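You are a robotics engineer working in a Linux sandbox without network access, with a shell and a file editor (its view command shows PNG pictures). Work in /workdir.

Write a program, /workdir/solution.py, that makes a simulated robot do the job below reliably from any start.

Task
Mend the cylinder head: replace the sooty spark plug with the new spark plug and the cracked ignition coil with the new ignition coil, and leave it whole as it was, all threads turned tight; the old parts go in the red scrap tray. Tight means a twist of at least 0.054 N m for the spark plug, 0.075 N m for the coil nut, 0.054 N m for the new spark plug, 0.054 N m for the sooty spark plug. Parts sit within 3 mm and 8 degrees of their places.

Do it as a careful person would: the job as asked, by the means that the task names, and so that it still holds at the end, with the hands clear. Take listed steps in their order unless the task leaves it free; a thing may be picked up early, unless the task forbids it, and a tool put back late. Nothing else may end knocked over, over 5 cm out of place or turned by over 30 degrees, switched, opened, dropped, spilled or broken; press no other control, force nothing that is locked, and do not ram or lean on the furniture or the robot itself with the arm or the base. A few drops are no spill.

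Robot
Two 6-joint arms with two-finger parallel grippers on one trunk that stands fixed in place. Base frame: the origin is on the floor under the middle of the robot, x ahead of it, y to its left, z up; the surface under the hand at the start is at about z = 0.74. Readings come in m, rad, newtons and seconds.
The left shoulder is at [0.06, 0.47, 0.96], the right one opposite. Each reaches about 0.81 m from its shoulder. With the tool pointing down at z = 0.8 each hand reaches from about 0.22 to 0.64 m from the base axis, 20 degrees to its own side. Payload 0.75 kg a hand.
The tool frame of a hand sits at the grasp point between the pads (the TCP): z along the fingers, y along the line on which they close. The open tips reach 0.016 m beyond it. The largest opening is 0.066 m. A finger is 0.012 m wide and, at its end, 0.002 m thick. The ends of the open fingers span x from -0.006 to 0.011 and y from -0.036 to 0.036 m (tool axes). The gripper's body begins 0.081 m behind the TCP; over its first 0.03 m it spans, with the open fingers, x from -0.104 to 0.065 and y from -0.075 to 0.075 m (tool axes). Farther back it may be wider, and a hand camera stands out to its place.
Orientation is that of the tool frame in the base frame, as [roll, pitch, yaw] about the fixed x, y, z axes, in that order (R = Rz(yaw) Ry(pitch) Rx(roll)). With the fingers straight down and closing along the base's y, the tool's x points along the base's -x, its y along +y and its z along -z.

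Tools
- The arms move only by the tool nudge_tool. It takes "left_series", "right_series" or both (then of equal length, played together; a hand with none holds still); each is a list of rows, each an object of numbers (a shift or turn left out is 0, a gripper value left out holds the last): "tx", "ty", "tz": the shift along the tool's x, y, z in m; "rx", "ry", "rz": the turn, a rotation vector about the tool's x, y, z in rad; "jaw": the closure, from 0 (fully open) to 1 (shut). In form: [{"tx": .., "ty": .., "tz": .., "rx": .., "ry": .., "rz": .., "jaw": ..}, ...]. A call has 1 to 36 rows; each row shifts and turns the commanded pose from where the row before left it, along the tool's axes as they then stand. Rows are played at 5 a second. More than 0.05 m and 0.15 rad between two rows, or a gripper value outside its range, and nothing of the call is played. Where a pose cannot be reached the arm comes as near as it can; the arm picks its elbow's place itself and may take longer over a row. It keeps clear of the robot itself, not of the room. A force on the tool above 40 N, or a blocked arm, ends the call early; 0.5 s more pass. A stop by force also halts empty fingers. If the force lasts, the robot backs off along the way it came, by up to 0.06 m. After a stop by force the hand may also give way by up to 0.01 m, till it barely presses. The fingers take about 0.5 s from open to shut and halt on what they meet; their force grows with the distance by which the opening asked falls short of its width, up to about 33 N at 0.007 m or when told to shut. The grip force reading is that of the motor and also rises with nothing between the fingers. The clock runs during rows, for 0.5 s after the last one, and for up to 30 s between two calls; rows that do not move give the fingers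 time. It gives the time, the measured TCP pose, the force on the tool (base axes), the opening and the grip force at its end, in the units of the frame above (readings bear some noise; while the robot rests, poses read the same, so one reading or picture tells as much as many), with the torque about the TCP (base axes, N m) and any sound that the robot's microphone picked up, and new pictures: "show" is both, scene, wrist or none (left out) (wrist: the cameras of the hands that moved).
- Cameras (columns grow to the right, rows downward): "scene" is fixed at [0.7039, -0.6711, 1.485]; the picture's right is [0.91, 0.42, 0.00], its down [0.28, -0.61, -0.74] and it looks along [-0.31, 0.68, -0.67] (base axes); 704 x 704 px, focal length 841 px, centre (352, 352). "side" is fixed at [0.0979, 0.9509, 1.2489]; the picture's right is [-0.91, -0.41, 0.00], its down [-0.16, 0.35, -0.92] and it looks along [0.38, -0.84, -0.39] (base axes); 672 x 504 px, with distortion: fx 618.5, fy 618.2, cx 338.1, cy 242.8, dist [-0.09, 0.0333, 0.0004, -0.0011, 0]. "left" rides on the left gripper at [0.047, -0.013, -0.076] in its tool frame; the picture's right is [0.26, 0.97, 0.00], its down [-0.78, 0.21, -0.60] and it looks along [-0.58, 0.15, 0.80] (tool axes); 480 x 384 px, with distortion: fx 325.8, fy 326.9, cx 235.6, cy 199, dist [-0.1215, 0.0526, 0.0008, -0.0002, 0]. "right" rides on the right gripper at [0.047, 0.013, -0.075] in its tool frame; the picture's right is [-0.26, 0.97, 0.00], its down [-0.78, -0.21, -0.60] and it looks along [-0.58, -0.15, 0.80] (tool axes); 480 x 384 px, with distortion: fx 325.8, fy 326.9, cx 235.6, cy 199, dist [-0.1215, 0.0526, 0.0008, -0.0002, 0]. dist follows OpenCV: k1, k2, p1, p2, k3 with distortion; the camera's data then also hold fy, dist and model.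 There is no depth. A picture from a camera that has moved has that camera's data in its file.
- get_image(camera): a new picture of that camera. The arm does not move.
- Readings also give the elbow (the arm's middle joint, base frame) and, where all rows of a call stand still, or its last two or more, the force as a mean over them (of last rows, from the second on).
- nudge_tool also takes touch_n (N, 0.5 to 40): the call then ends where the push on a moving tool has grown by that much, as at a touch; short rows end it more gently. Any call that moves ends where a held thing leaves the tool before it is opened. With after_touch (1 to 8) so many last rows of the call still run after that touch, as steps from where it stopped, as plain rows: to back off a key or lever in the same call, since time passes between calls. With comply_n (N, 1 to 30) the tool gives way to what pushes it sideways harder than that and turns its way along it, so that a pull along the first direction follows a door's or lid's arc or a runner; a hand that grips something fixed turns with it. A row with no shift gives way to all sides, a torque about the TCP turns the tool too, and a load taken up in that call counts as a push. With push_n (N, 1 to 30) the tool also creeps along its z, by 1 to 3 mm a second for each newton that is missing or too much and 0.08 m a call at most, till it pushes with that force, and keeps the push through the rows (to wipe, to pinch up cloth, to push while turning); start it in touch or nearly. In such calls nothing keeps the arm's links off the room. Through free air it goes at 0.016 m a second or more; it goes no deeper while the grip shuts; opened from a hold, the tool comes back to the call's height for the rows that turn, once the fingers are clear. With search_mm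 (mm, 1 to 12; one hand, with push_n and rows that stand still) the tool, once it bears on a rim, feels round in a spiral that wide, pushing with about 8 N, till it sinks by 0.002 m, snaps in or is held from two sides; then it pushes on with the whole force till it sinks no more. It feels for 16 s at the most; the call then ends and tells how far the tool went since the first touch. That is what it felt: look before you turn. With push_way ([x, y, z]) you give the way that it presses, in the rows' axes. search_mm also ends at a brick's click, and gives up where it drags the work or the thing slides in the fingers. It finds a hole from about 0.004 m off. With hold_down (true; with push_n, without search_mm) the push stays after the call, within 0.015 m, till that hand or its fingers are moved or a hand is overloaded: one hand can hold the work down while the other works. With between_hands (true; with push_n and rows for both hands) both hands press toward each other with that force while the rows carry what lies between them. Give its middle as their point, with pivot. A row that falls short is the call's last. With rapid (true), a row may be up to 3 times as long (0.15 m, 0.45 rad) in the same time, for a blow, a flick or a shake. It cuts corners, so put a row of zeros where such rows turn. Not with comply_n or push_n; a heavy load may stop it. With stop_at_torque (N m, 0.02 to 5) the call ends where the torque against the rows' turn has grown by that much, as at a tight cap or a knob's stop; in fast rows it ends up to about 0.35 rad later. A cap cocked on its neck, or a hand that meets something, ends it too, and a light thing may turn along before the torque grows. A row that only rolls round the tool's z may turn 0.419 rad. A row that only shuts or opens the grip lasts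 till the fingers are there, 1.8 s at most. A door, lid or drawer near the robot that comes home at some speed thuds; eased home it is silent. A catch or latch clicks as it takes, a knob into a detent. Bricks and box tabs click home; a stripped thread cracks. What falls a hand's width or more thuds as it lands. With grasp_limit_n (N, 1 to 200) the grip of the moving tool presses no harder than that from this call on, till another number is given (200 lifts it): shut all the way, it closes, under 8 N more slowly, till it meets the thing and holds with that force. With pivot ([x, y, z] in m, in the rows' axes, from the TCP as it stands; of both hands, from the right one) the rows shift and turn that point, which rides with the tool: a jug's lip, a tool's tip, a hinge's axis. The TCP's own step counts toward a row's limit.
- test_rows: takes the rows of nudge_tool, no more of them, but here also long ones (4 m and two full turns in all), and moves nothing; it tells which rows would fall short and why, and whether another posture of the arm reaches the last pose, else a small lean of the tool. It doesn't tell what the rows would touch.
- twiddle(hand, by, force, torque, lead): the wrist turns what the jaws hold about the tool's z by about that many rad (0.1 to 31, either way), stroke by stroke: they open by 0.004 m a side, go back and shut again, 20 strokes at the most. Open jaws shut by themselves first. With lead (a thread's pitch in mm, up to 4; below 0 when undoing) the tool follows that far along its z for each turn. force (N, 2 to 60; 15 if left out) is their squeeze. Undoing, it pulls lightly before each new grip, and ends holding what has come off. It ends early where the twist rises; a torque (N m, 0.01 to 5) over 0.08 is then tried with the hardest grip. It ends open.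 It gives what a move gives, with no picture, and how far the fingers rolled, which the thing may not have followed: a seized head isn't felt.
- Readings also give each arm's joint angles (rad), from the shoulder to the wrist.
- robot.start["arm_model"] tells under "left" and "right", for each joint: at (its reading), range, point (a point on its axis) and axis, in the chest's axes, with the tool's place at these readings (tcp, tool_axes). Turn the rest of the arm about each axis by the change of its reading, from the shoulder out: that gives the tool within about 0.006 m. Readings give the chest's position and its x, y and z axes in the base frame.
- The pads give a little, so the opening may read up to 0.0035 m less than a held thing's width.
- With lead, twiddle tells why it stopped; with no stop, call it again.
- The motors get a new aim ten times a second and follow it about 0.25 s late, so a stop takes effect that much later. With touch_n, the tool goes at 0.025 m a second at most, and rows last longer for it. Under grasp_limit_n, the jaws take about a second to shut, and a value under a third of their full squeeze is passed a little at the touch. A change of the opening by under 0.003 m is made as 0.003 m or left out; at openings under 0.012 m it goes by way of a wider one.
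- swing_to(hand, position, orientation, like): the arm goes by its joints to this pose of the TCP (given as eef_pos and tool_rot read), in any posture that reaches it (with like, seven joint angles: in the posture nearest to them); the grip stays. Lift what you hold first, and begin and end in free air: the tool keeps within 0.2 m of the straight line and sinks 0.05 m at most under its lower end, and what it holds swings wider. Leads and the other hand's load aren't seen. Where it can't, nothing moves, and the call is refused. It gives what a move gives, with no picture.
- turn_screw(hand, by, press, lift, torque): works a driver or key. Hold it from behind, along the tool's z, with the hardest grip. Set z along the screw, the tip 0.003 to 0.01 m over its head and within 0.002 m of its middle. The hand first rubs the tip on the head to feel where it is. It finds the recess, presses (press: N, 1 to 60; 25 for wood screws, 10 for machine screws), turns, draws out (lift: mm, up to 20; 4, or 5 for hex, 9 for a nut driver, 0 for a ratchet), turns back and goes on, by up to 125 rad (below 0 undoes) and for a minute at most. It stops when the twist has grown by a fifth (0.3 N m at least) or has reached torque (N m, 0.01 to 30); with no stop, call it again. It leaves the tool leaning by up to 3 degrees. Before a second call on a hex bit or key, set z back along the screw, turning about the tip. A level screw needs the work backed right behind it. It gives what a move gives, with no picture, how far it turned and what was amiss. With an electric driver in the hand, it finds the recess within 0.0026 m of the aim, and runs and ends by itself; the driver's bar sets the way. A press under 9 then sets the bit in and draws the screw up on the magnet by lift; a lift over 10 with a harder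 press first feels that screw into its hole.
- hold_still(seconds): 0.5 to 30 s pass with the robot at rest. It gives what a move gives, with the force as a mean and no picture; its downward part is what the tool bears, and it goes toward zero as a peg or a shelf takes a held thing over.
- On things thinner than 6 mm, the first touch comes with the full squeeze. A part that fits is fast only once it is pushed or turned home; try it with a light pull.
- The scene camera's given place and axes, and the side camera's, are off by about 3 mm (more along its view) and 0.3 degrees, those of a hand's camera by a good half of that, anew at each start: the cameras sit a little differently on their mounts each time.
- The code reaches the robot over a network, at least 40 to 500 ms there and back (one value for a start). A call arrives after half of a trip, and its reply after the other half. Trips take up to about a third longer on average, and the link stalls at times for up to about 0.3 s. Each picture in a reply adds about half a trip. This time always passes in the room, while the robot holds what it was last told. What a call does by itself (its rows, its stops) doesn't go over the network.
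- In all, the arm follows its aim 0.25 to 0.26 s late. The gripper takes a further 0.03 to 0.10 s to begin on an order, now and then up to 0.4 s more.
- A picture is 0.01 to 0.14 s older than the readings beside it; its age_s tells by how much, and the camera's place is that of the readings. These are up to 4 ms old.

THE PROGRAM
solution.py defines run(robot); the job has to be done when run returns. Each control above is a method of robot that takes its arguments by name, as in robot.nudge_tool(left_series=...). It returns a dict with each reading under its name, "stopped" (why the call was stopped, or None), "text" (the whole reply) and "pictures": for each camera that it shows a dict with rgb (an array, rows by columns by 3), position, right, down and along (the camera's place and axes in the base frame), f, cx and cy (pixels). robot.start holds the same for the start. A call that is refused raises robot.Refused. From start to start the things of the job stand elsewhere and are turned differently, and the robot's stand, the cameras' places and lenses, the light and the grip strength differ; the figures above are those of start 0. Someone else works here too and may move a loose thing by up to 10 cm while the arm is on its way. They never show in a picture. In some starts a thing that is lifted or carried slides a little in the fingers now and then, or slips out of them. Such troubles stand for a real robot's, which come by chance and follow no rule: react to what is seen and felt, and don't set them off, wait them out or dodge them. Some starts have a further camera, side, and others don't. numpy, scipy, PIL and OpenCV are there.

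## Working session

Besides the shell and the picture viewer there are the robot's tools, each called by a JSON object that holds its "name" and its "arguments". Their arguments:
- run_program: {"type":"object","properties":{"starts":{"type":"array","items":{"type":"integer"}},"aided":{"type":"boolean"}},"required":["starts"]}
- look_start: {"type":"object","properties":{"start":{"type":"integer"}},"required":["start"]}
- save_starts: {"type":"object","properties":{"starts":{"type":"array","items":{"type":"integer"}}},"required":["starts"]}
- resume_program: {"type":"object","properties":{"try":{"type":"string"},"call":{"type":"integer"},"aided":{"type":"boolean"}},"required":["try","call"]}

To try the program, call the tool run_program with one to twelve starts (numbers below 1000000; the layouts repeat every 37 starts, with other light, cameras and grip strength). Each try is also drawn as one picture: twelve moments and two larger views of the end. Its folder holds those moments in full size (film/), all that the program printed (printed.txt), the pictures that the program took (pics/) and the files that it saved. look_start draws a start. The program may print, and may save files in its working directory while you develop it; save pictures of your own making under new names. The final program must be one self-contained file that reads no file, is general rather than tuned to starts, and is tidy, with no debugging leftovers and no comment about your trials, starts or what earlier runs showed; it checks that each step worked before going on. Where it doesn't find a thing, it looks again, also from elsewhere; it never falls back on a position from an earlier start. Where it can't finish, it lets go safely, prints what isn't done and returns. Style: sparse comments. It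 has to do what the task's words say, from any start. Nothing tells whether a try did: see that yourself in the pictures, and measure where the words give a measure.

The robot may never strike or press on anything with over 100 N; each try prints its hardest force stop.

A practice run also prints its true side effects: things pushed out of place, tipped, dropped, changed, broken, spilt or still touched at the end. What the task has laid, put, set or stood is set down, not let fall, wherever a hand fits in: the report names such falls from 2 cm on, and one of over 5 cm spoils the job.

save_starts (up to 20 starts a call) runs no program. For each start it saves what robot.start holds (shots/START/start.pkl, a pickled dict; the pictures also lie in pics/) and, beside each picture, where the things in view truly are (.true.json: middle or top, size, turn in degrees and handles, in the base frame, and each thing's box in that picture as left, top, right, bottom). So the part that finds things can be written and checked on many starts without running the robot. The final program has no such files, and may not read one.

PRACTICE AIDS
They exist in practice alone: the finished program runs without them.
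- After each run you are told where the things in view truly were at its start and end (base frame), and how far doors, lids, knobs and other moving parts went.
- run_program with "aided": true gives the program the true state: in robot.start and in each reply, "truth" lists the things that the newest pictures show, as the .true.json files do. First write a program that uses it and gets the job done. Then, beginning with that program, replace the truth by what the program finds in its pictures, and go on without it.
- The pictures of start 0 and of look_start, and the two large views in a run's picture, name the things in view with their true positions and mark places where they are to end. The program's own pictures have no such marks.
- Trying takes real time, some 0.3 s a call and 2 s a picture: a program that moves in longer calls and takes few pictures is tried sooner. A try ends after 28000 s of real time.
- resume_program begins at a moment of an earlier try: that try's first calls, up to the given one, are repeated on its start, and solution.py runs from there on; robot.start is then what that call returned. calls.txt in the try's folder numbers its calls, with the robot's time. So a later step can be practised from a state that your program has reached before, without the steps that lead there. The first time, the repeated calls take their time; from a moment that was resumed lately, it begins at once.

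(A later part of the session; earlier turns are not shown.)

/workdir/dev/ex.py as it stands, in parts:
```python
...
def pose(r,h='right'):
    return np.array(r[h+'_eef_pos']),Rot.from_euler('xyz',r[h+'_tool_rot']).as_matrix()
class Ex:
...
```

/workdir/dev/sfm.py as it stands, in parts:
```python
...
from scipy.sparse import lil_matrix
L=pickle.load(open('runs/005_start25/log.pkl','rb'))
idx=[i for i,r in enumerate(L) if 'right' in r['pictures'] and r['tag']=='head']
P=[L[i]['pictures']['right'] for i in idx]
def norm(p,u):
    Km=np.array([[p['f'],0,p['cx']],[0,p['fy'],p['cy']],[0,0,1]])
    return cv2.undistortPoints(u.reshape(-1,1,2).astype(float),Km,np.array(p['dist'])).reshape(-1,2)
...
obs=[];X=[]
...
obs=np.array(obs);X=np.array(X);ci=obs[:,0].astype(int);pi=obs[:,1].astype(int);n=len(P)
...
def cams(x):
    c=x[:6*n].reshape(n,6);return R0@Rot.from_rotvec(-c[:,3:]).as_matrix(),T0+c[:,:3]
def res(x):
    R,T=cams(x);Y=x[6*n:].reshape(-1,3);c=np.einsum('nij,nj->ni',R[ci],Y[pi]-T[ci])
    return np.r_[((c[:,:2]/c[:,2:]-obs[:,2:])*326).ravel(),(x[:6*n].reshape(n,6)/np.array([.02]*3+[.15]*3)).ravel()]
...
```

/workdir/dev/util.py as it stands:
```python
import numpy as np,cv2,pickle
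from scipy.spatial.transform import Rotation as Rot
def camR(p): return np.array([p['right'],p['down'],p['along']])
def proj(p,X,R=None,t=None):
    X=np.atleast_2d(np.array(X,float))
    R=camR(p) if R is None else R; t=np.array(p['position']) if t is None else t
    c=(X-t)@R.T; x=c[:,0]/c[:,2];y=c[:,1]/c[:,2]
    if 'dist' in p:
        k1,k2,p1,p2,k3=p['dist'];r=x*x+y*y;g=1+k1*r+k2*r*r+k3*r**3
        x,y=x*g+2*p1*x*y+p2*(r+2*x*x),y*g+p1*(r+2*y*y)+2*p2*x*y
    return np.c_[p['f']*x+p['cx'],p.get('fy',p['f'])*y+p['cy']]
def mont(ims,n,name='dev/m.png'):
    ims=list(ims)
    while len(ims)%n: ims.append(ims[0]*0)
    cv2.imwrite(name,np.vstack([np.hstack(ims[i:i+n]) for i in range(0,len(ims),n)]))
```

View /workdir/dev/m.png

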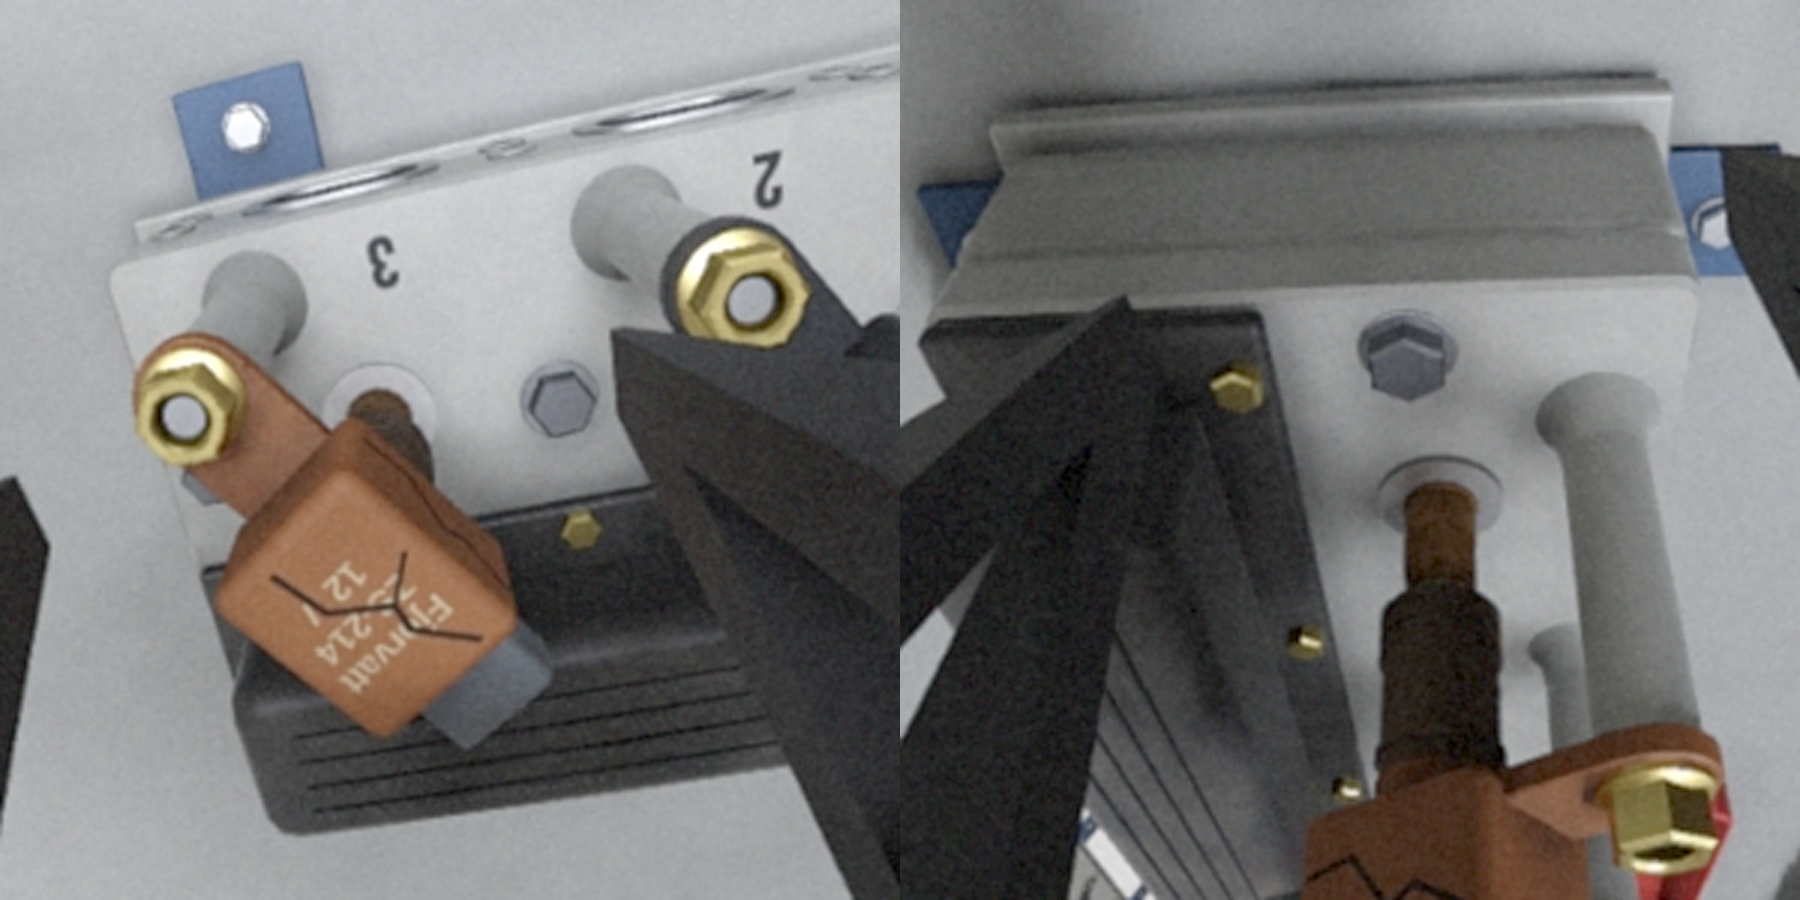

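```bash
cd /workdir; python3 - <<'E'
s=open('dev/sfm.py').read()
s=s[:s.index('def res(x):')]+'''
na=np.c_[obs[0::2,2:],np.ones(len(X))];nb=np.c_[obs[1::2,2:],np.ones(len(X))];ca=ci[0::2];cb=ci[1::2]
def rays(x):
    R,T=cams(x);da=np.einsum('ni,nij->nj',na,R[ca]);db=np.einsum('ni,nij->nj',nb,R[cb]);return da,db,T[cb]-T[ca],T
def res(x):
    da,db,t,T=rays(x);u=np.cross(t,db);v=np.cross(t,da)
    return np.r_[326*(da*u).sum(1)/np.sqrt((u*u).sum(1)+(v*v).sum(1)),(x.reshape(n,6)/np.array([.003]*3+[.02]*3)).ravel()]
x=np.zeros(6*n)
for it in range(25):
    r=res(x);J=np.array([(res(x+1e-6*e)-r)/1e-6 for e in np.eye(6*n)]).T
    w=1/(1+(r/max(0.4,2*0.8**it))**2);w[len(X):]=1
    x-=np.linalg.solve(J.T@(J*w[:,None]),J.T@(w*r))
print(np.median(abs(r[:len(X)])))
R,T=cams(x);da,db,t,T=rays(x)
Y=np.array([T[ca[k]]+da[k]*np.linalg.lstsq(np.c_[da[k],-db[k]],t[k],rcond=None)[0][0] for k in range(len(X))])[abs(r[:len(X)])<0.5]
pickle.dump(dict(idx=idx,R=R,T=T,X=Y),open('dev/sfm.pkl','wb'))
np.set_printoptions(precision=1,suppress=True);print(x.reshape(n,6)[::3]*1e3)
'''
open('dev/sfm.py','w').write(s)
E
python3 dev/sfm.py
cat > dev/v4.py <<'E'
from util import *
S=pickle.load(open('dev/sfm.pkl','rb'));X=S['X']
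im=np.full((700,1500,3),255,np.uint8)
for p in X:
    c=cv2.applyColorMap(np.uint8([[np.clip((p[2]-0.73)/0.18*255,0,255)]]),cv2.COLORMAP_JET)[0,0].tolist()
    cv2.circle(im,(int((p[1]+0.25)*2400),int((p[0]-0.26)*2400)),1,c,-1)
    cv2.circle(im,(int((p[0]-0.26)*2400+900),int((0.95-p[2])*2400)),1,c,-1)
cv2.imwrite('dev/m.png',im)
E
python3 dev/v4.py
```

```text
8224 [ 535  636  307  757  793 1165 1017  994  815  538  407  298  251  228
  247  159  134  125  390  944  782  562 1081  897  873  775  738]
0.13753252643525968
[[  3.2  -0.5  -1.6   2.3  -7.7 -10.1]
 [  0.9  -0.5  -0.6   0.4  -6.5 -10.8]
 [ -1.7   0.8  -0.7  -2.4  -5.5   2.7]
 [  1.2   0.    2.2   6.4 -11.    3.6]
 [ -1.1   2.7   2.8   6.4  -5.9  13.8]
 [ -0.1  -0.8   1.1  -0.6   4.3  15.9]
 [  0.2  -1.9  -1.7  -5.6  -0.8   5.3]
 [ -2.2  -0.5   0.3  -0.8  -5.1   8.1]
 [  3.    0.2  -1.9  -2.8  -7.1  -4.5]]
```

View /workdir/dev/m.png

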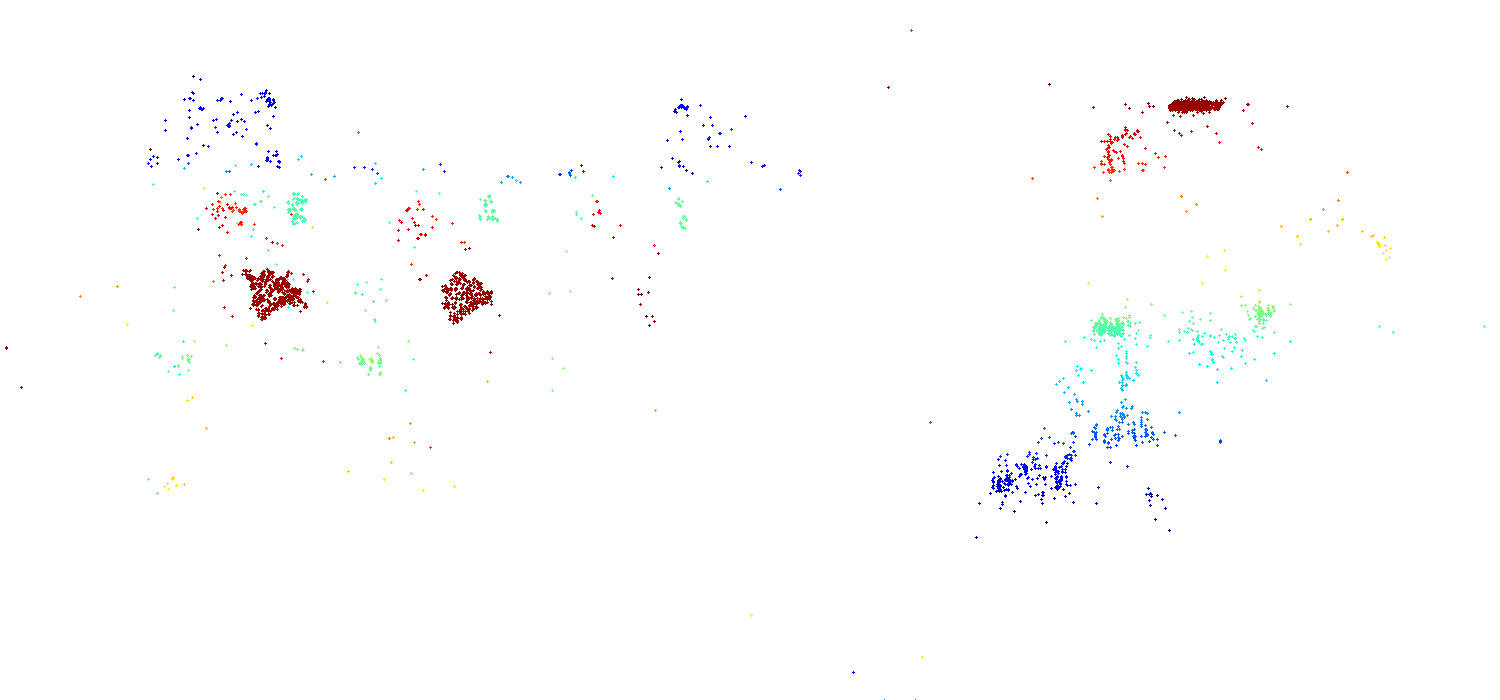

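```bash
cd /workdir; cat > dev/ortho.py <<'E'
from util import *
def ortho(P,Rs,Ts,o,ex,ey,ur,vr,k,fingers=None):
    u,v=np.meshgrid(np.arange(ur[0],ur[1],1/k),np.arange(vr[0],vr[1],1/k))
    X=np.array(o)+1e-3*(u[...,None]*np.array(ex)+v[...,None]*np.array(ey))
    st=[]
    for p,R,T in zip(P,Rs,Ts):
        q=proj(p,X.reshape(-1,3),R,T).reshape(*u.shape,2).astype(np.float32)
        im=p['rgb'][...,::-1].astype(np.float32)
        if fingers is not None: im[fingers]=np.nan
        st.append(cv2.remap(im,q[...,0],q[...,1],cv2.INTER_LINEAR,borderValue=(np.nan,)*3))
    im=np.nan_to_num(np.nanmedian(st,0));im=(255*(im/255.)**0.7).astype(np.uint8)
    for a in range(int(np.ceil(ur[0]/10)*10),ur[1],10):
        for b in range(int(np.ceil(vr[0]/10)*10),vr[1],10):
            cv2.circle(im,(int((a-ur[0])*k),int((b-vr[0])*k)),1,(0,255,0),-1)
        if a%20==0: cv2.putText(im,str(a),(int((a-ur[0])*k)-10,12),0,0.4,(0,0,255),1)
    for b in range(int(np.ceil(vr[0]/20)*20),vr[1],20): cv2.putText(im,str(b),(2,int((b-vr[0])*k)+4),0,0.4,(0,0,255),1)
    return im
E
cat > dev/v4.py <<'E'
import warnings;warnings.simplefilter('ignore')
from ortho import *
S=pickle.load(open('dev/sfm.pkl','rb'));L=pickle.load(open('runs/005_start25/log.pkl','rb'))
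P=[L[i]['pictures']['right'] for i in S['idx']]
fm=cv2.dilate((np.max([p['rgb'].max(2) for p in P],0)<70).astype(np.uint8),np.ones((7,7)))>0
def o(sel,*a):
    k=[S['idx'].index(i) for i in sel]
    return ortho([P[i] for i in k],S['R'][k],S['T'][k],*a,fm)
a=o([1,2,4,5,6,7,8,9,10,13,14,15,16,20,21,22,25,26,28,29,30],(0.383,-0.137,0.8135),(0,1,0),(1,0,0),(-70,230),(-70,110),3.3)
b=o([1,2,4,5,7,8,9,10,11,12,13,14,15,20,30],(0.383,-0.137,0.745),(0,1,0),(1,0,0),(-70,230),(-100,-20),3.3)
c=o([9,10,11,12,13,14],(0.383-0.046,-0.137,0.8135),(0,1,0),(0,0,-1),(-70,100),(-10,90),3.3)
d=o([16,17,18,20],(0.383,-0.137,0.8135),(-1,0,0),(0,0,-1),(-100,70),(-100,60),3.3)
l=np.vstack([a,b]);r=np.vstack([c,d]);h=min(len(l),len(r))
cv2.imwrite('dev/m.png',np.hstack([l[:h],r[:h]]))
E
python3 dev/v4.py
```

```text
(no output)
```

View /workdir/dev/m.png

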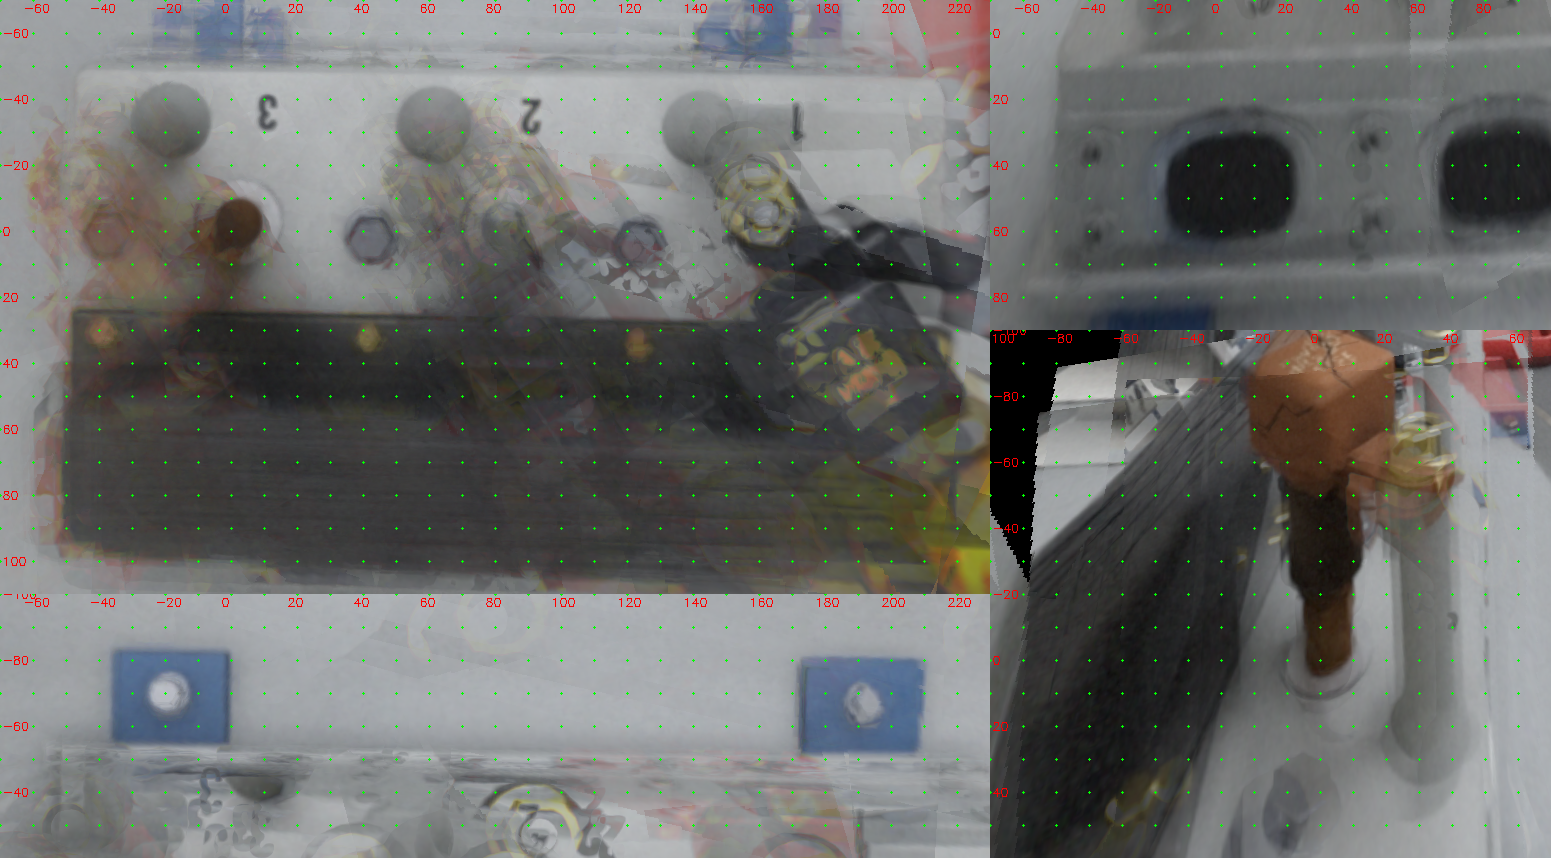

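```bash
cd /workdir; cat > dev/v4.py <<'E'
from util import *
L=pickle.load(open('runs/005_start25/log.pkl','rb'))
J=[r for r in L if r['tag']=='jaw']
print([(r['right_finger_gap'],r['right_gripper_force']) for r in J])
ims=[]
for r in (J[0],J[2],J[5],J[7]):
    im=r['pictures']['right']['rgb'][50:,:,::-1]
    im=(255*(cv2.resize(im,None,fx=1.7,fy=1.7,interpolation=cv2.INTER_CUBIC)/255.)**0.5).astype(np.uint8)
    ims.append(im)
mont(ims,2)
p=J[0]['pictures']['right']
from ex import pose
t,R=pose(J[0]);print(R.T@(p['position']-t),camR(p)@R)
E
python3 dev/v4.py
```

```text
[(0.066, 0.1), (0.0459, 0.1), (0.033, 0.0), (0.0258, 0.0), (0.0201, 0.1), (0.0129, 0.1), (0.0061, 0.1), (0.0, 26.1)]
[ 0.04682599  0.01299101 -0.07600244] [[-2.55167795e-01  9.66839745e-01  6.37457303e-05]
 [-7.75527174e-01 -2.04539773e-01 -5.97178846e-01]
 [-5.77439841e-01 -1.52443102e-01  8.02079392e-01]]
```

View /workdir/dev/m.png

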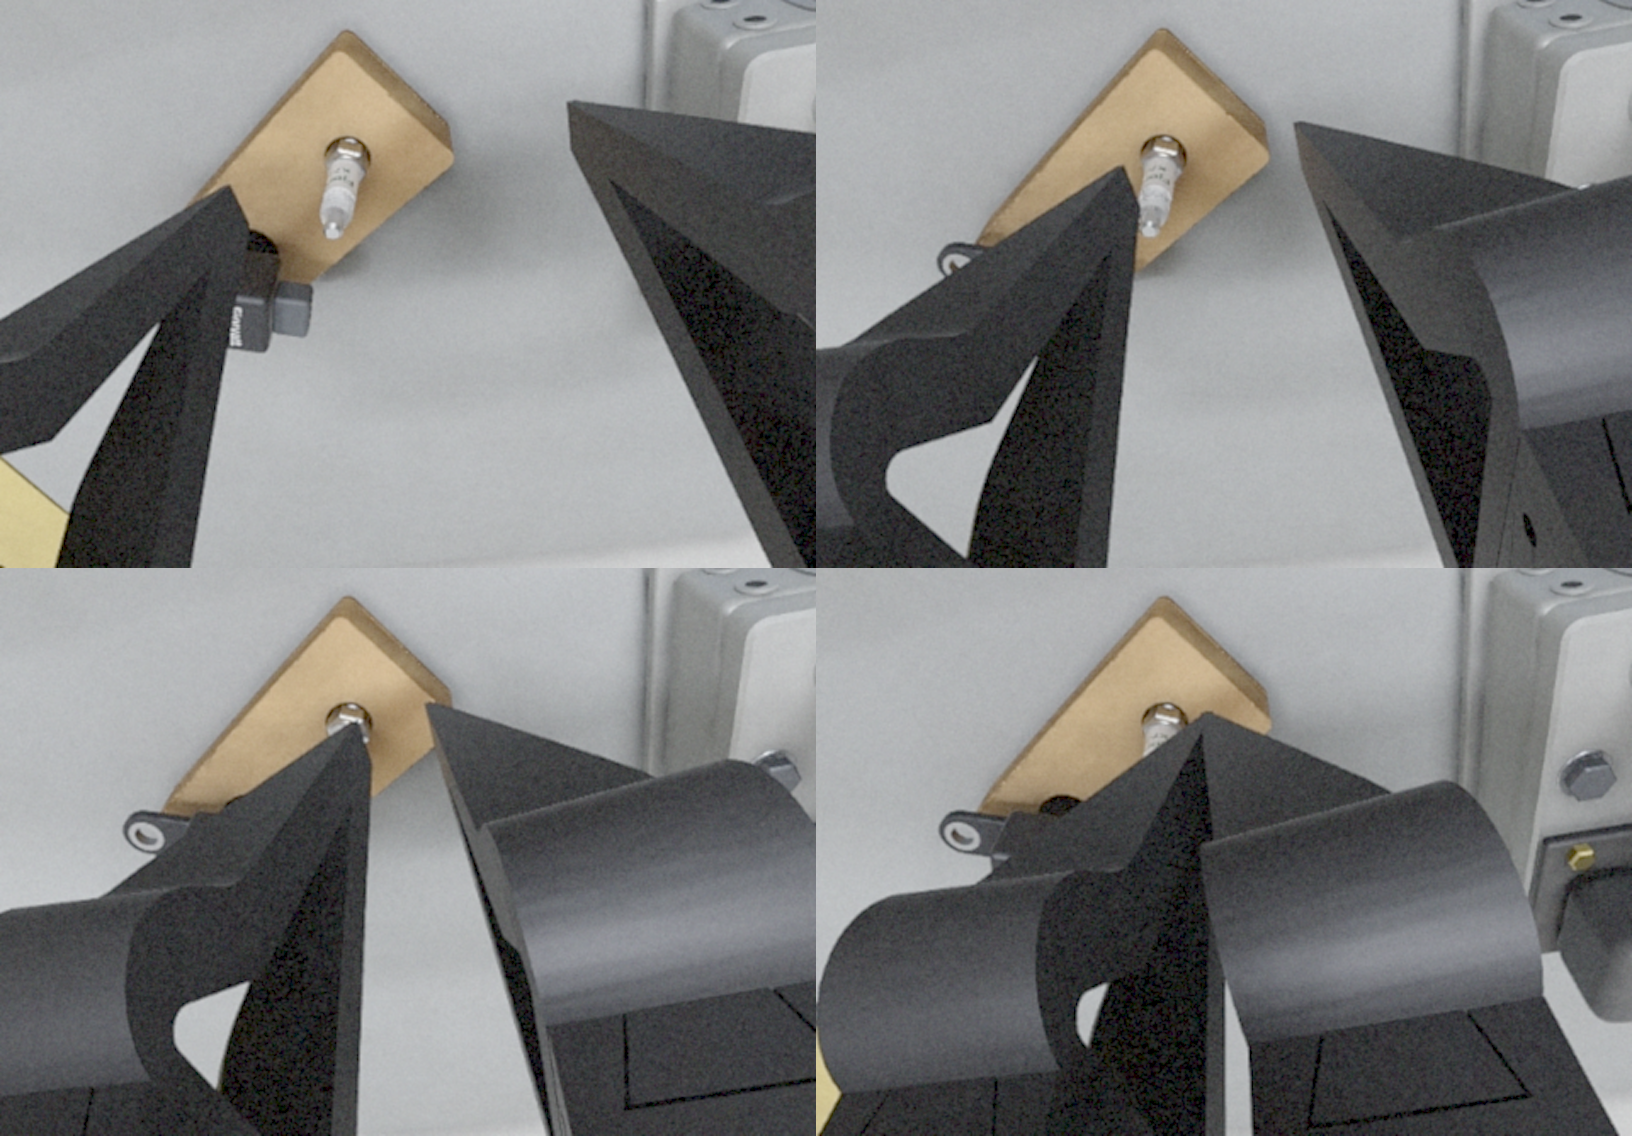

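```bash
cd /workdir; mkdir -p src; cat > src/a_vision.py <<'E'
import itertools

import cv2
import numpy as np
from scipy.spatial import ConvexHull
from scipy.spatial.transform import Rotation

MM = 1e-3
DEG = np.pi / 180
X, Y, Z = np.eye(3)


def frame(at=(0, 0, 0), turn=(0, 0, 0)):
    T = np.eye(4)
    T[:3, :3] = Rotation.from_rotvec(turn).as_matrix() if np.ndim(turn) == 1 else turn
    T[:3, 3] = at
    return T


def inv(T):
    return frame(-T[:3, :3].T @ T[:3, 3], T[:3, :3].T)


def apply(T, points):
    return np.asarray(points) @ T[:3, :3].T + T[:3, 3]


def rotvec(T):
    return Rotation.from_matrix(T[:3, :3]).as_rotvec()


def twist(T):
    return np.r_[T[:3, 3], rotvec(T)]


def length(v):
    return np.linalg.norm(v, axis=-1)


def unit(v):
    return v / (length(v)[..., None] + 1e-12)


class Shape:
    """A rigid thing made of convex solids, each given as (points in mm, colour, weight of its edges)."""

    def __init__(self, solids):
        self.points = np.vstack([s[0] for s in solids]) * MM
        self.colour = np.array([s[1] for s in solids], float)
        self.weight = np.array([s[2] for s in solids], float)
        self.planes, centres, radii, ends, faces, owner = [], [], [], [], [], []
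        first = 0
        for index, solid in enumerate(solids):
            points = np.asarray(solid[0]) * MM
            hull = ConvexHull(points)
            eq = hull.equations
            self.planes.append(np.unique(eq.round(6), axis=0))
            centres.append((points.min(0) + points.max(0)) / 2)
            radii.append(length(points - centres[-1]).max())
            for k in range(3):
                other = hull.neighbors[:, k]
                keep = (other > np.arange(len(eq))) & ((eq[:, :3] * eq[other, :3]).sum(1) < 0.99999)
                ends.append(np.delete(hull.simplices, k, 1)[keep] + first)
                faces.append(np.stack([eq[keep], eq[other[keep]]], 1))
                owner.append(np.full(keep.sum(), index))
            first += len(points)
        self.centres, self.radii = np.array(centres), np.array(radii)
        self.ends, self.faces, self.owner = np.vstack(ends), np.vstack(faces), np.concatenate(owner)

    def cast(self, eye, rays):
        """Distance, solid and face normal where each ray first meets the shape."""
        depth = np.full(len(rays), np.inf)
        solid = np.full(len(rays), -1)
        normal = np.zeros((len(rays), 3))
        offset = self.centres - eye
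        near = (offset ** 2).sum(1) - (rays @ offset.T) ** 2 < self.radii ** 2
        for index in np.flatnonzero(near.any(0)):
            rows = np.flatnonzero(near[:, index])
            planes = self.planes[index]
            slope = rays[rows] @ planes[:, :3].T
            t = -(planes[:, :3] @ eye + planes[:, 3]) / np.where(np.abs(slope) < 1e-12, 1e-12, slope)
            entries = np.where(slope <= -1e-12, t, -np.inf)
            enter, leave = entries.max(1), np.where(slope > -1e-12, t, np.inf).min(1)
            hit = (enter < leave) & (enter > 0) & (enter < depth[rows])
            depth[rows[hit]], solid[rows[hit]] = enter[hit], index
            normal[rows[hit]] = planes[entries[hit].argmax(1), :3]
        return depth, solid, normal


class View:
    """A picture with its lens. Poses given to it are in the camera's frame."""

    def __init__(self, picture):
        self.rgb = picture["rgb"]
        self.smooth = cv2.GaussianBlur(self.rgb.astype(np.float32), (0, 0), 0.7)
        self.focal = np.array([picture["f"], picture.get("fy", picture["f"])], float)
        self.centre = np.array([picture["cx"], picture["cy"]], float)
        self.dist = np.array(picture.get("dist", np.zeros(5)), float)
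        self.size = np.array(self.rgb.shape[1::-1])
        axes = np.array([picture["right"], picture["down"], picture["along"]]).T
        self.pose = frame(picture["position"], Rotation.from_matrix(axes).as_matrix())
        self.up = self.pose[2, :3]

    def distort(self, xy):
        k1, k2, p1, p2, k3 = self.dist
        x, y = xy[..., 0], xy[..., 1]
        r = x * x + y * y
        gain = 1 + r * (k1 + r * (k2 + r * k3))
        return np.stack([x * gain + 2 * p1 * x * y + p2 * (r + 2 * x * x),
                         y * gain + p1 * (r + 2 * y * y) + 2 * p2 * x * y], -1)

    def pixel(self, points):
        xy = np.clip(points[..., :2] / np.maximum(points[..., 2:], 1e-3), -3, 3)
        return self.distort(xy) * self.focal + self.centre

    def ray(self, pixels):
        goal = (np.asarray(pixels) - self.centre) / self.focal
        xy = goal
        for _ in range(6):
            xy = xy + goal - self.distort(xy)
        return unit(np.concatenate([xy, np.ones_like(xy[..., :1])], -1))

    def inside(self, pixels, margin=0):
        return ((pixels >= margin) & (pixels <= self.size - 1 - margin)).all(-1)

    def sample(self, pixels):
        grid = pixels.astype(np.float32)
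        return cv2.remap(self.smooth, grid[..., 0], grid[..., 1], cv2.INTER_LINEAR, borderMode=cv2.BORDER_REPLICATE)

    def render(self, things, pixels):
        """Distance, thing, solid and rough colour that the models give at these pixels."""
        rays = self.ray(pixels)
        depth = np.full(len(rays), np.inf)
        thing, solid = np.full((2, len(rays)), -1)
        colour = np.tile(np.array(BENCH, float), (len(rays), 1))
        for index, (shape, pose) in enumerate(things):
            d, s, normal = shape.cast(inv(pose)[:3, 3], rays @ pose[:3, :3])
            hit = d < depth
            depth[hit], thing[hit], solid[hit] = d[hit], index, s[hit]
            light = 0.65 + 0.35 * np.clip(normal[hit] @ pose[:3, :3].T @ self.up, -0.3, 1)
            colour[hit] = shape.colour[s[hit]] * light[:, None]
        return depth, thing, solid, colour


class Outline:
    """Points on the edges of a shape that should show in a view, with the change of colour across each."""

    def __init__(self, view, shape, pose, others=(), spacing=3.0):
        self.view, self.shape = view, shape
        eye = inv(pose)[:3, 3]
        front = shape.faces[..., :3] @ eye + shape.faces[..., 3] > 0
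        sharp = (shape.faces[:, 0, :3] * shape.faces[:, 1, :3]).sum(1) < 0.4
        edge = np.flatnonzero(((front[:, 0] != front[:, 1]) | (front.all(1) & sharp)) & (shape.weight[shape.owner] > 0))
        a, b = shape.points[shape.ends[edge]].transpose(1, 0, 2)
        span = np.r_[0, np.cumsum(length(unit(a - eye) - unit(b - eye)) * view.focal[0] + 1e-9)]
        marks = np.arange(spacing / 2, span[-1], spacing)
        k = np.searchsorted(span, marks) - 1
        self.edge, self.share = edge[k], (marks - span[k]) / (span[k + 1] - span[k])
        self.tangent = unit(b - a)[k]
        self.point = a[k] + self.share[:, None] * (b - a)[k]
        self.keep((apply(pose, self.point)[:, 2] > 0.02) & view.inside(self.project(pose)[0], 3))
        pixel, normal = self.project(pose)
        things = [(shape, pose), *others]
        sides = [view.render(things, pixel + side * normal) for side in (-1.5, 1.5)]
        owner = shape.owner[self.edge]
        distance = length(self.point - eye)
        own = [(s[1] == 0) & (s[2] == owner) for s in sides]
        clear = [o | (s[0] > distance - 0.004) for o, s in zip(own, sides)]
        self.change = (sides[1][3] - sides[0][3]) / (sides[1][3] + sides[0][3] + 40).mean(1)[:, None]
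        seen = (own[0] | own[1]) & clear[0] & clear[1] & (length(self.change) > 0.1)
        for side in (-5, 5):
            seen &= view.render(others, pixel + side * normal)[0] > distance - 0.01
        self.change = self.change[seen]
        self.keep(seen)
        self.weight = shape.weight[shape.owner[self.edge]]

    def keep(self, mask):
        self.edge, self.share, self.point, self.tangent = (
            v[mask] for v in (self.edge, self.share, self.point, self.tangent))

    def project(self, pose):
        pixel = self.view.pixel(apply(pose, self.point))
        along = unit(self.view.pixel(apply(pose, self.point + 1e-4 * self.tangent)) - pixel)
        return pixel, along[:, ::-1] * [1, -1]

    def response(self, pixel, normal, offsets):
        """How well the picture shows the expected edge at each offset along the normal, from -1 to 1."""
        at = pixel[:, None] + offsets[None, :, None] * normal[:, None]
        along = 0.8 * normal[:, None, ::-1] * [1, -1]
        low, high = (self.view.sample(at + s * normal[:, None] + along) + self.view.sample(at + s * normal[:, None] - along)
                     for s in (-0.75, 0.75))
        step = ((high - low) * unit(self.change)[:, None]).sum(2)
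        level = (high + low).mean((1, 2)) + 80
        return step / level[:, None] / np.sqrt(length(self.change))[:, None]

    def match(self, pose, reach):
        """Normals, offsets to the nearest clear edge, weights and the offsets' derivatives by a twist of the pose."""
        pixel, normal = self.project(pose)
        offsets = np.arange(-reach - 0.5, reach + 0.75, 0.5)
        r = self.response(pixel, normal, offsets)
        peak = (r[:, 1:-1] >= r[:, :-2]) & (r[:, 1:-1] > r[:, 2:])
        liking = np.where(peak, np.tanh(r[:, 1:-1] / 0.2) / (1 + (offsets[1:-1] / (0.7 * reach)) ** 2), 0)
        rows, k = np.arange(len(r)), liking.argmax(1) + 1
        before, top, after = r[rows, k - 1], r[rows, k], r[rows, k + 1]
        offset = offsets[k] + 0.25 * np.clip((before - after) / np.minimum(before - 2 * top + after, -1e-9), -1, 1)
        strength = np.clip((top - 0.02) / 0.08, 0, 1) * (liking.max(1) > 0)
        moves = np.concatenate([np.broadcast_to(np.eye(3), (len(r), 3, 3)), np.cross(np.eye(3), self.point[:, None])], 1)
        shifted = self.view.pixel(apply(pose, self.point[:, None] + 1e-6 * moves))
        slope = ((shifted - pixel[:, None]) * normal[:, None]).sum(2) / 1e-6
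        return offset, strength, slope
E
cat > dev/model.py <<'E'
import sys,pickle,json,os
exec(open('/workdir/src/a_vision.py').read())
BENCH=(150,152,155)
def ring(x,y,z,r,n=20,a=0):
    t=a*DEG+np.arange(n)*2*np.pi/n
    return np.c_[x+r*np.cos(t),y+r*np.sin(t),np.full(n,z)]
def lathe(x,y,prof,n=20,a=0): return np.vstack([ring(x,y,z,r,n,a) for z,r in prof])
def slab(x0,x1,y0,y1,r,prof):
    out=[]
    for z,ins in prof:
        for k,(x,y) in enumerate(((x1-r,y1-r),(x0+r,y1-r),(x0+r,y0+r),(x1-r,y0+r))):
            t=(k*90+np.array([0,30,60,90]))*DEG
            out.append(np.c_[x+max(r-ins,0.01)*np.cos(t),y+max(r-ins,0.01)*np.sin(t),np.full(4,z)])
    return np.vstack(out)
def box(x0,x1,y0,y1,z0,z1): return np.array(list(itertools.product((x0,x1),(y0,y1),(z0,z1))),float)
def moved(sol,T): return [(apply(T,s[0]),)+tuple(s[1:]) for s in sol]
class Par(dict):
    def __call__(s,k,v): return s.setdefault(k,float(v))
P=Par(json.load(open('/workdir/dev/par.json')) if os.path.exists('/workdir/dev/par.json') else {})
ALU,STEEL,BRASS,BLACK,BLUE,BROWN,WOOD=(175,175,172),(105,107,120),(190,165,80),(45,45,48),(55,85,140),(160,90,55),(200,155,95)
EAR=np.arctan2(-22,-31)
def coil(col=BLACK):
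    # origin: top centre, ear along +x
    a,b,h,f=P('c_a',15),P('c_b',13),P('c_h',26),P('c_f',2.5)
    e0,e1,er=P('e_z0',-27),P('e_z1',-23),P('e_r',10)
    return [(slab(-a,a,-b,b,f,[(-h,0.7*f),(-h+f,0),(-f,0),(-0.3*f,0.3*f),(0,0.98*f)]),col,1),
      (np.vstack([lathe(38,0,[(e0,er),(e1,er)]),box(a-1,a,-er,er,e0,e1)]),col,1),
      (slab(-P('k_x',27),-a+1,-P('k_b',8),P('k_b',8),1.5,[(P('k_z0',-19),0),(P('k_z1',-6),0)]),(85,88,97),1),
      (lathe(0,0,[(P('b_z',-67),P('b_r0',9)),(-h,P('b_r1',9))]),(30,28,28) if col==BLACK else (55,40,30),1)]
def nut():
    return [(lathe(0,0,[(0,P('n_fr',8.5)),(P('n_fz',1.5),P('n_fr',8.5))]),BRASS,1),
      (lathe(0,0,[(1,P('n_r',7.5)),(P('n_h',9.5),P('n_r',7.5))],6,P('n_a',0)),BRASS,0.5)]
def casting():
    dz=P('deck',70);y0=P('d_y0',-52)
    S=[(slab(P('d_x0',-48),P('d_x1',92),y0,164-y0,P('d_r',5),[(P('d_z0',56),0),(dz,0)]),ALU,1),
       (slab(P('m_x0',-46),P('m_x1',90),P('m_y0',-50),164-P('m_y0',-50),4,[(5,0),(60,0)]),ALU,0),
       (box(P('l_x0',-52),P('l_x1',96),P('l_y0',-56),164-P('l_y0',-56),0,P('l_z',9)),ALU,0.3),
       (slab(P('f_x0',25),P('f_x1',89),P('f_y0',-50),164-P('f_y0',-50),P('f_r',2),[(dz,0),(P('f_z',74),0)]),BLACK,1)]
    vr,vz=P('v_r',8),P('v_z',105)
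    S+=[(slab(P('v_x0',36),P('v_x1',80),P('v_y0',-45),164-P('v_y0',-45),vr,[(72,0),(vz-vr,0),(vz-0.5*vr,0.134*vr),(vz-0.134*vr,0.5*vr),(vz,0.98*vr)]),BLACK,1)]
    for y in (82-P('t_y',107),82+P('t_y',107)):
        w=P('t_w',18)
        S+=[(box(P('t_x',-80),-50,y-w,y+w,0,P('t_z',4)),BLUE,1),(box(94,124,y-w,y+w,0,P('t_z',4)),BLUE,1),
            (lathe(P('t_bx',-68),y,[(3,P('t_br',6)),(P('t_bz',8),P('t_br',6))]),(190,190,200),0.3)]
    for y in (-41,41,123,205):
        S+=[(lathe(P('o_x',2),y,[(dz,P('w_r',8.5)),(P('w_z',71.5),P('w_r',8.5))]),(140,142,150),0.3),
            (lathe(P('o_x',2),y,[(dz,P('o_r',7)),(P('o_z',77),P('o_r',7))],6,P('o_a',0)),STEEL,0.5),
            (lathe(P('s_x',31),y,[(73,P('s_r',3.8)),(P('s_z',78),P('s_r',3.8))],6,P('s_a',0)),(130,115,55),1)]
    for y in (0,82,164):
        x1,y1=38*np.cos(EAR),y+38*np.sin(EAR)
        S+=[(lathe(x1,y1,[(dz,P('p_fr',12)),(P('p_fz',77),P('p_r0',8.5))]),(160,160,157),1),
            (lathe(x1,y1,[(dz,P('p_r0',8.5)),(137,P('p_r1',8))]),ALU,1),
            (lathe(x1,y1,[(137,P('st_r',3)),(148,P('st_r',3))],12),(170,172,180),0),
            (lathe(0,y,[(dz,P('g_r',12)),(P('g_z',71.5),P('g_r',12))]),(165,165,170),0),
            (slab(-P('h_h',16),P('h_h',16),-P('h_w',19),P('h_w',19),P('h_r',12),[(0,0),(1,0)])[:,[2,1,0]]+[P('h_x',-48),y,P('h_z',33)],(35,35,35),1)]
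    S+=[(lathe(P('q_x',58),P('q_y',190),[(vz,P('q_r',19)),(P('q_z',116),P('q_r',19))]),(235,150,20),0.3)]
    return S
def head(full=True):
    S=casting()
    for y in (0,82,164):
        if y==0 and not full: continue
        S+=moved(coil(BROWN if y==0 else BLACK),frame((0,y,164),EAR*Z))
        S+=moved(nut(),frame((38*np.cos(EAR),y+38*np.sin(EAR),141)))
        S+=[(lathe(0,y,[(70,P('u_r',7)),(100,P('u_r',7))]),(95,60,30) if y==0 else (150,150,155),1 if y==0 else 0)]
    return S
def finger(side):
    tz=P('g_tz',16);tx=P('g_tx',6);zb=-40
    w=np.array([(P('g_tx',6),0,tz),(P('g_tn',-6),0,tz),(tx,P('g_tt',2),tz),(P('g_tn',-6),P('g_tt',2),tz),
        (P('g_bx',20),0,zb),(P('g_bn',-20),0,zb),(P('g_ox',20),P('g_bt',18),zb),(P('g_bn',-20),P('g_bt',18),zb)])
    w2=np.vstack([w[4:],w[4:]+(w[4:]-w[:4])*0.25])
    c=np.vstack([ring(P('g_cx',17),P('g_cz',-50),y,P('g_cr',12),20)[:,[0,2,1]] for y in (P('g_cy0',0),P('g_cy1',19))])
    base=box(-25,P('g_ex',26),0,P('g_cy1',19),-85,-50)
    return [((p+[0,P('g_y',0),0])*[1,side,1],(25,25,25),wt) for p,wt in ((w,1),(w2,0),(c,P.get('cw',0.3)),(base,0))]
def fingers(gap): return [(s[0]+[0,side*gap/2,0],)+s[1:] for side in (-1,1) for s in finger(side)]
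def tool(r,h='right'): return frame(r[h+'_eef_pos'],Rotation.from_euler('xyz',r[h+'_tool_rot']).as_matrix())
def draw(view,outs,k=2,gam=0.7):
    im=(255*(cv2.resize(view.rgb[...,::-1],None,fx=k,fy=k,interpolation=cv2.INTER_CUBIC)/255.)**gam).astype(np.uint8)
    for o,pose in outs:
        if not len(o.point): continue
        off,st,_=o.match(pose,2)
        for u,a,s in zip(o.project(pose)[0],off,st):
            cv2.circle(im,tuple(np.round(((u+0.5)*k-0.5)*16).astype(int)),12,(0,255,0) if s>0.3 and abs(a)<1 else (0,0,255),-1,cv2.LINE_AA,4)
    return im
def mont(ims,n,name='/workdir/dev/m.png'):
    ims=list(ims)
    while len(ims)%n: ims.append(ims[0]*0)
    cv2.imwrite(name,np.vstack([np.hstack(ims[i:i+n]) for i in range(0,len(ims),n)]))
def bundle(items,build,reaches,free=None,psig=3.,verbose=True):
    """items: dict(view,pose,others,sig[,arg]); items with the same 'grp' share a pose."""
    build(items[0].get('arg'));names=[k for k in P if free is None or free(k)];p0={k:P[k] for k in names}
    for reach in reaches:
        cache={}
        def get(arg):
            if arg not in cache:
                sh=Shape(build(arg));dP=[]
                for k in names:
                    P[k]+=0.01;dP.append((np.vstack([s[0] for s in build(arg)])*MM-sh.points)/0.01);P[k]-=0.01
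                cache[arg]=sh,np.array(dP).reshape(len(names),len(sh.points),3)
            return cache[arg]
        grp=sorted({it.get('grp',i) for i,it in enumerate(items)});n=len(names);N=n+6*len(grp)
        H=np.zeros((N,N));g=np.zeros(N);stat={};done=set()
        for i,it in enumerate(items):
            sh,dP=get(it.get('arg'));it.setdefault('pose0',it['pose'])
            o=Outline(it['view'],sh,it['pose'],it.get('others',()));it['o']=o
            gi=grp.index(it.get('grp',i));ix=np.r_[:n,n+6*gi:n+6*gi+6]
            if gi not in done:
                done.add(gi);pw=1/np.array(it['sig'])**2
                H[ix[n:],ix[n:]]+=pw;g[ix[n:]]-=pw*twist(inv(it['pose0'])@it['pose'])
            if not len(o.point): continue
            off,st,J=o.match(it['pose'],reach)
            e=sh.ends[o.edge];d=dP[:,e[:,0]]*(1-o.share)[:,None]+dP[:,e[:,1]]*o.share[:,None]
            J=np.c_[np.einsum('knj,nj->nk',d,J[:,:3]),J];w=st*o.weight/(1+(off/(0.25*reach))**2)/(0.4*reach)**2
            H[np.ix_(ix,ix)]+=J.T@(J*w[:,None]);g[ix]+=J.T@(w*off);it['q']=np.mean((st>0.3)&(abs(off)<1))
            for s,a,b in zip(sh.owner[o.edge],off,st): stat.setdefault(s,[]).append((a,b))
        H[range(n),range(n)]+=1/psig**2;g[:n]-=np.array([P[k]-p0[k] for k in names])/psig**2
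        x=np.linalg.solve(H,g)*(1.4 if reach>2 else 1.2)
        for k,v in zip(names,x): P[k]+=v
        for i,it in enumerate(items):
            gi=grp.index(it.get('grp',i));v=x[n+6*gi:n+6*gi+6];it['pose']=it['pose']@frame(v[:3],v[3:])
    sd=np.sqrt(np.diag(np.linalg.inv(H)))
    if verbose:
        print(' '.join(f'{k}={P[k]:.1f}'+('?' if s>0.5 else '') for k,s in zip(names,sd)))
        print('q',' '.join(f"{it.get('q',0):.2f}" for it in items))
    return stat
def save(): json.dump(P,open('/workdir/dev/par.json','w'))
E
cat > dev/fitf.py <<'E'
from model import *
items=[];M=[]
for s in range(37):
    r=pickle.load(open(f'shots/{s}/start.pkl','rb'));v=View(r['pictures']['right']);T=inv(v.pose)@tool(r);M.append(twist(inv(T)))
    items.append(dict(view=v,pose=T,sig=[.002]*3+[.003]*3,arg=round(r['right_finger_gap']*1e3,1),grp=s))
print(np.mean(M,0),np.std(M,0))
for g,run in ((100,'005_start25'),(101,'004_start24')):
  for r in pickle.load(open(f'runs/{run}/log.pkl','rb')):
    if r['tag']=='jaw' and r['right_finger_gap']>0.003:
        v=View(r['pictures']['right']);items.append(dict(view=v,pose=inv(frame(np.mean(M,0)[:3],np.mean(M,0)[3:])),sig=[.002]*3+[.003]*3,arg=round(r['right_finger_gap']*1e3,1),grp=g))
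bundle(items,fingers,[30,30,20,20,12,12,12,8,8,8,4,4,4,2,2,2],lambda k:k[:2]=='g_' and k not in('g_r','g_z'))
D=np.array([twist(inv(it['pose0'])@it['pose']) for it in items[:37]])*1e3
print(D.mean(0).round(2),D.std(0).round(2))
save()
mont([draw(items[i]['view'],[(items[i]['o'],items[i]['pose'])],1.6) for i in (0,38,40,42)],2)
E
time python3 dev/fitf.py
```

```text
[ 0.047099    0.01248134 -0.07581823 -0.44839877 -0.58268143  1.75911461] [0.00078092 0.00062898 0.0001679  0.00109556 0.00086508 0.00113496]
g_tz=14.9 g_tx=6.9 g_tn=-2.0 g_tt=-5.4 g_bx=23.8 g_bn=-21.6 g_ox=19.1 g_bt=19.3 g_cy0=-2.0 g_cy1=17.4 g_cx=18.5 g_cz=-54.0 g_cr=10.2 g_ex=26.0? g_y=5.4
q 0.83 0.80 0.85 0.88 0.85 0.82 0.86 0.92 0.85 0.92 0.84 0.84 0.80 0.76 0.91 0.79 0.93 0.78 0.84 0.91 0.76 0.86 0.94 0.90 0.86 0.88 0.89 0.73 0.83 0.88 0.87 0.88 0.82 0.89 0.90 0.64 0.86 0.87 0.88 0.81 0.78 0.61 0.56 0.49 0.88 0.93 0.80 0.81 0.77 0.63 0.57 0.52 0.88
[ 0.2  -0.21  1.27  0.79  0.3   0.05] [1.77 0.83 1.76 1.65 1.65 2.18]
real	0m18.217s
user	0m16.077s
sys	0m2.358s
```

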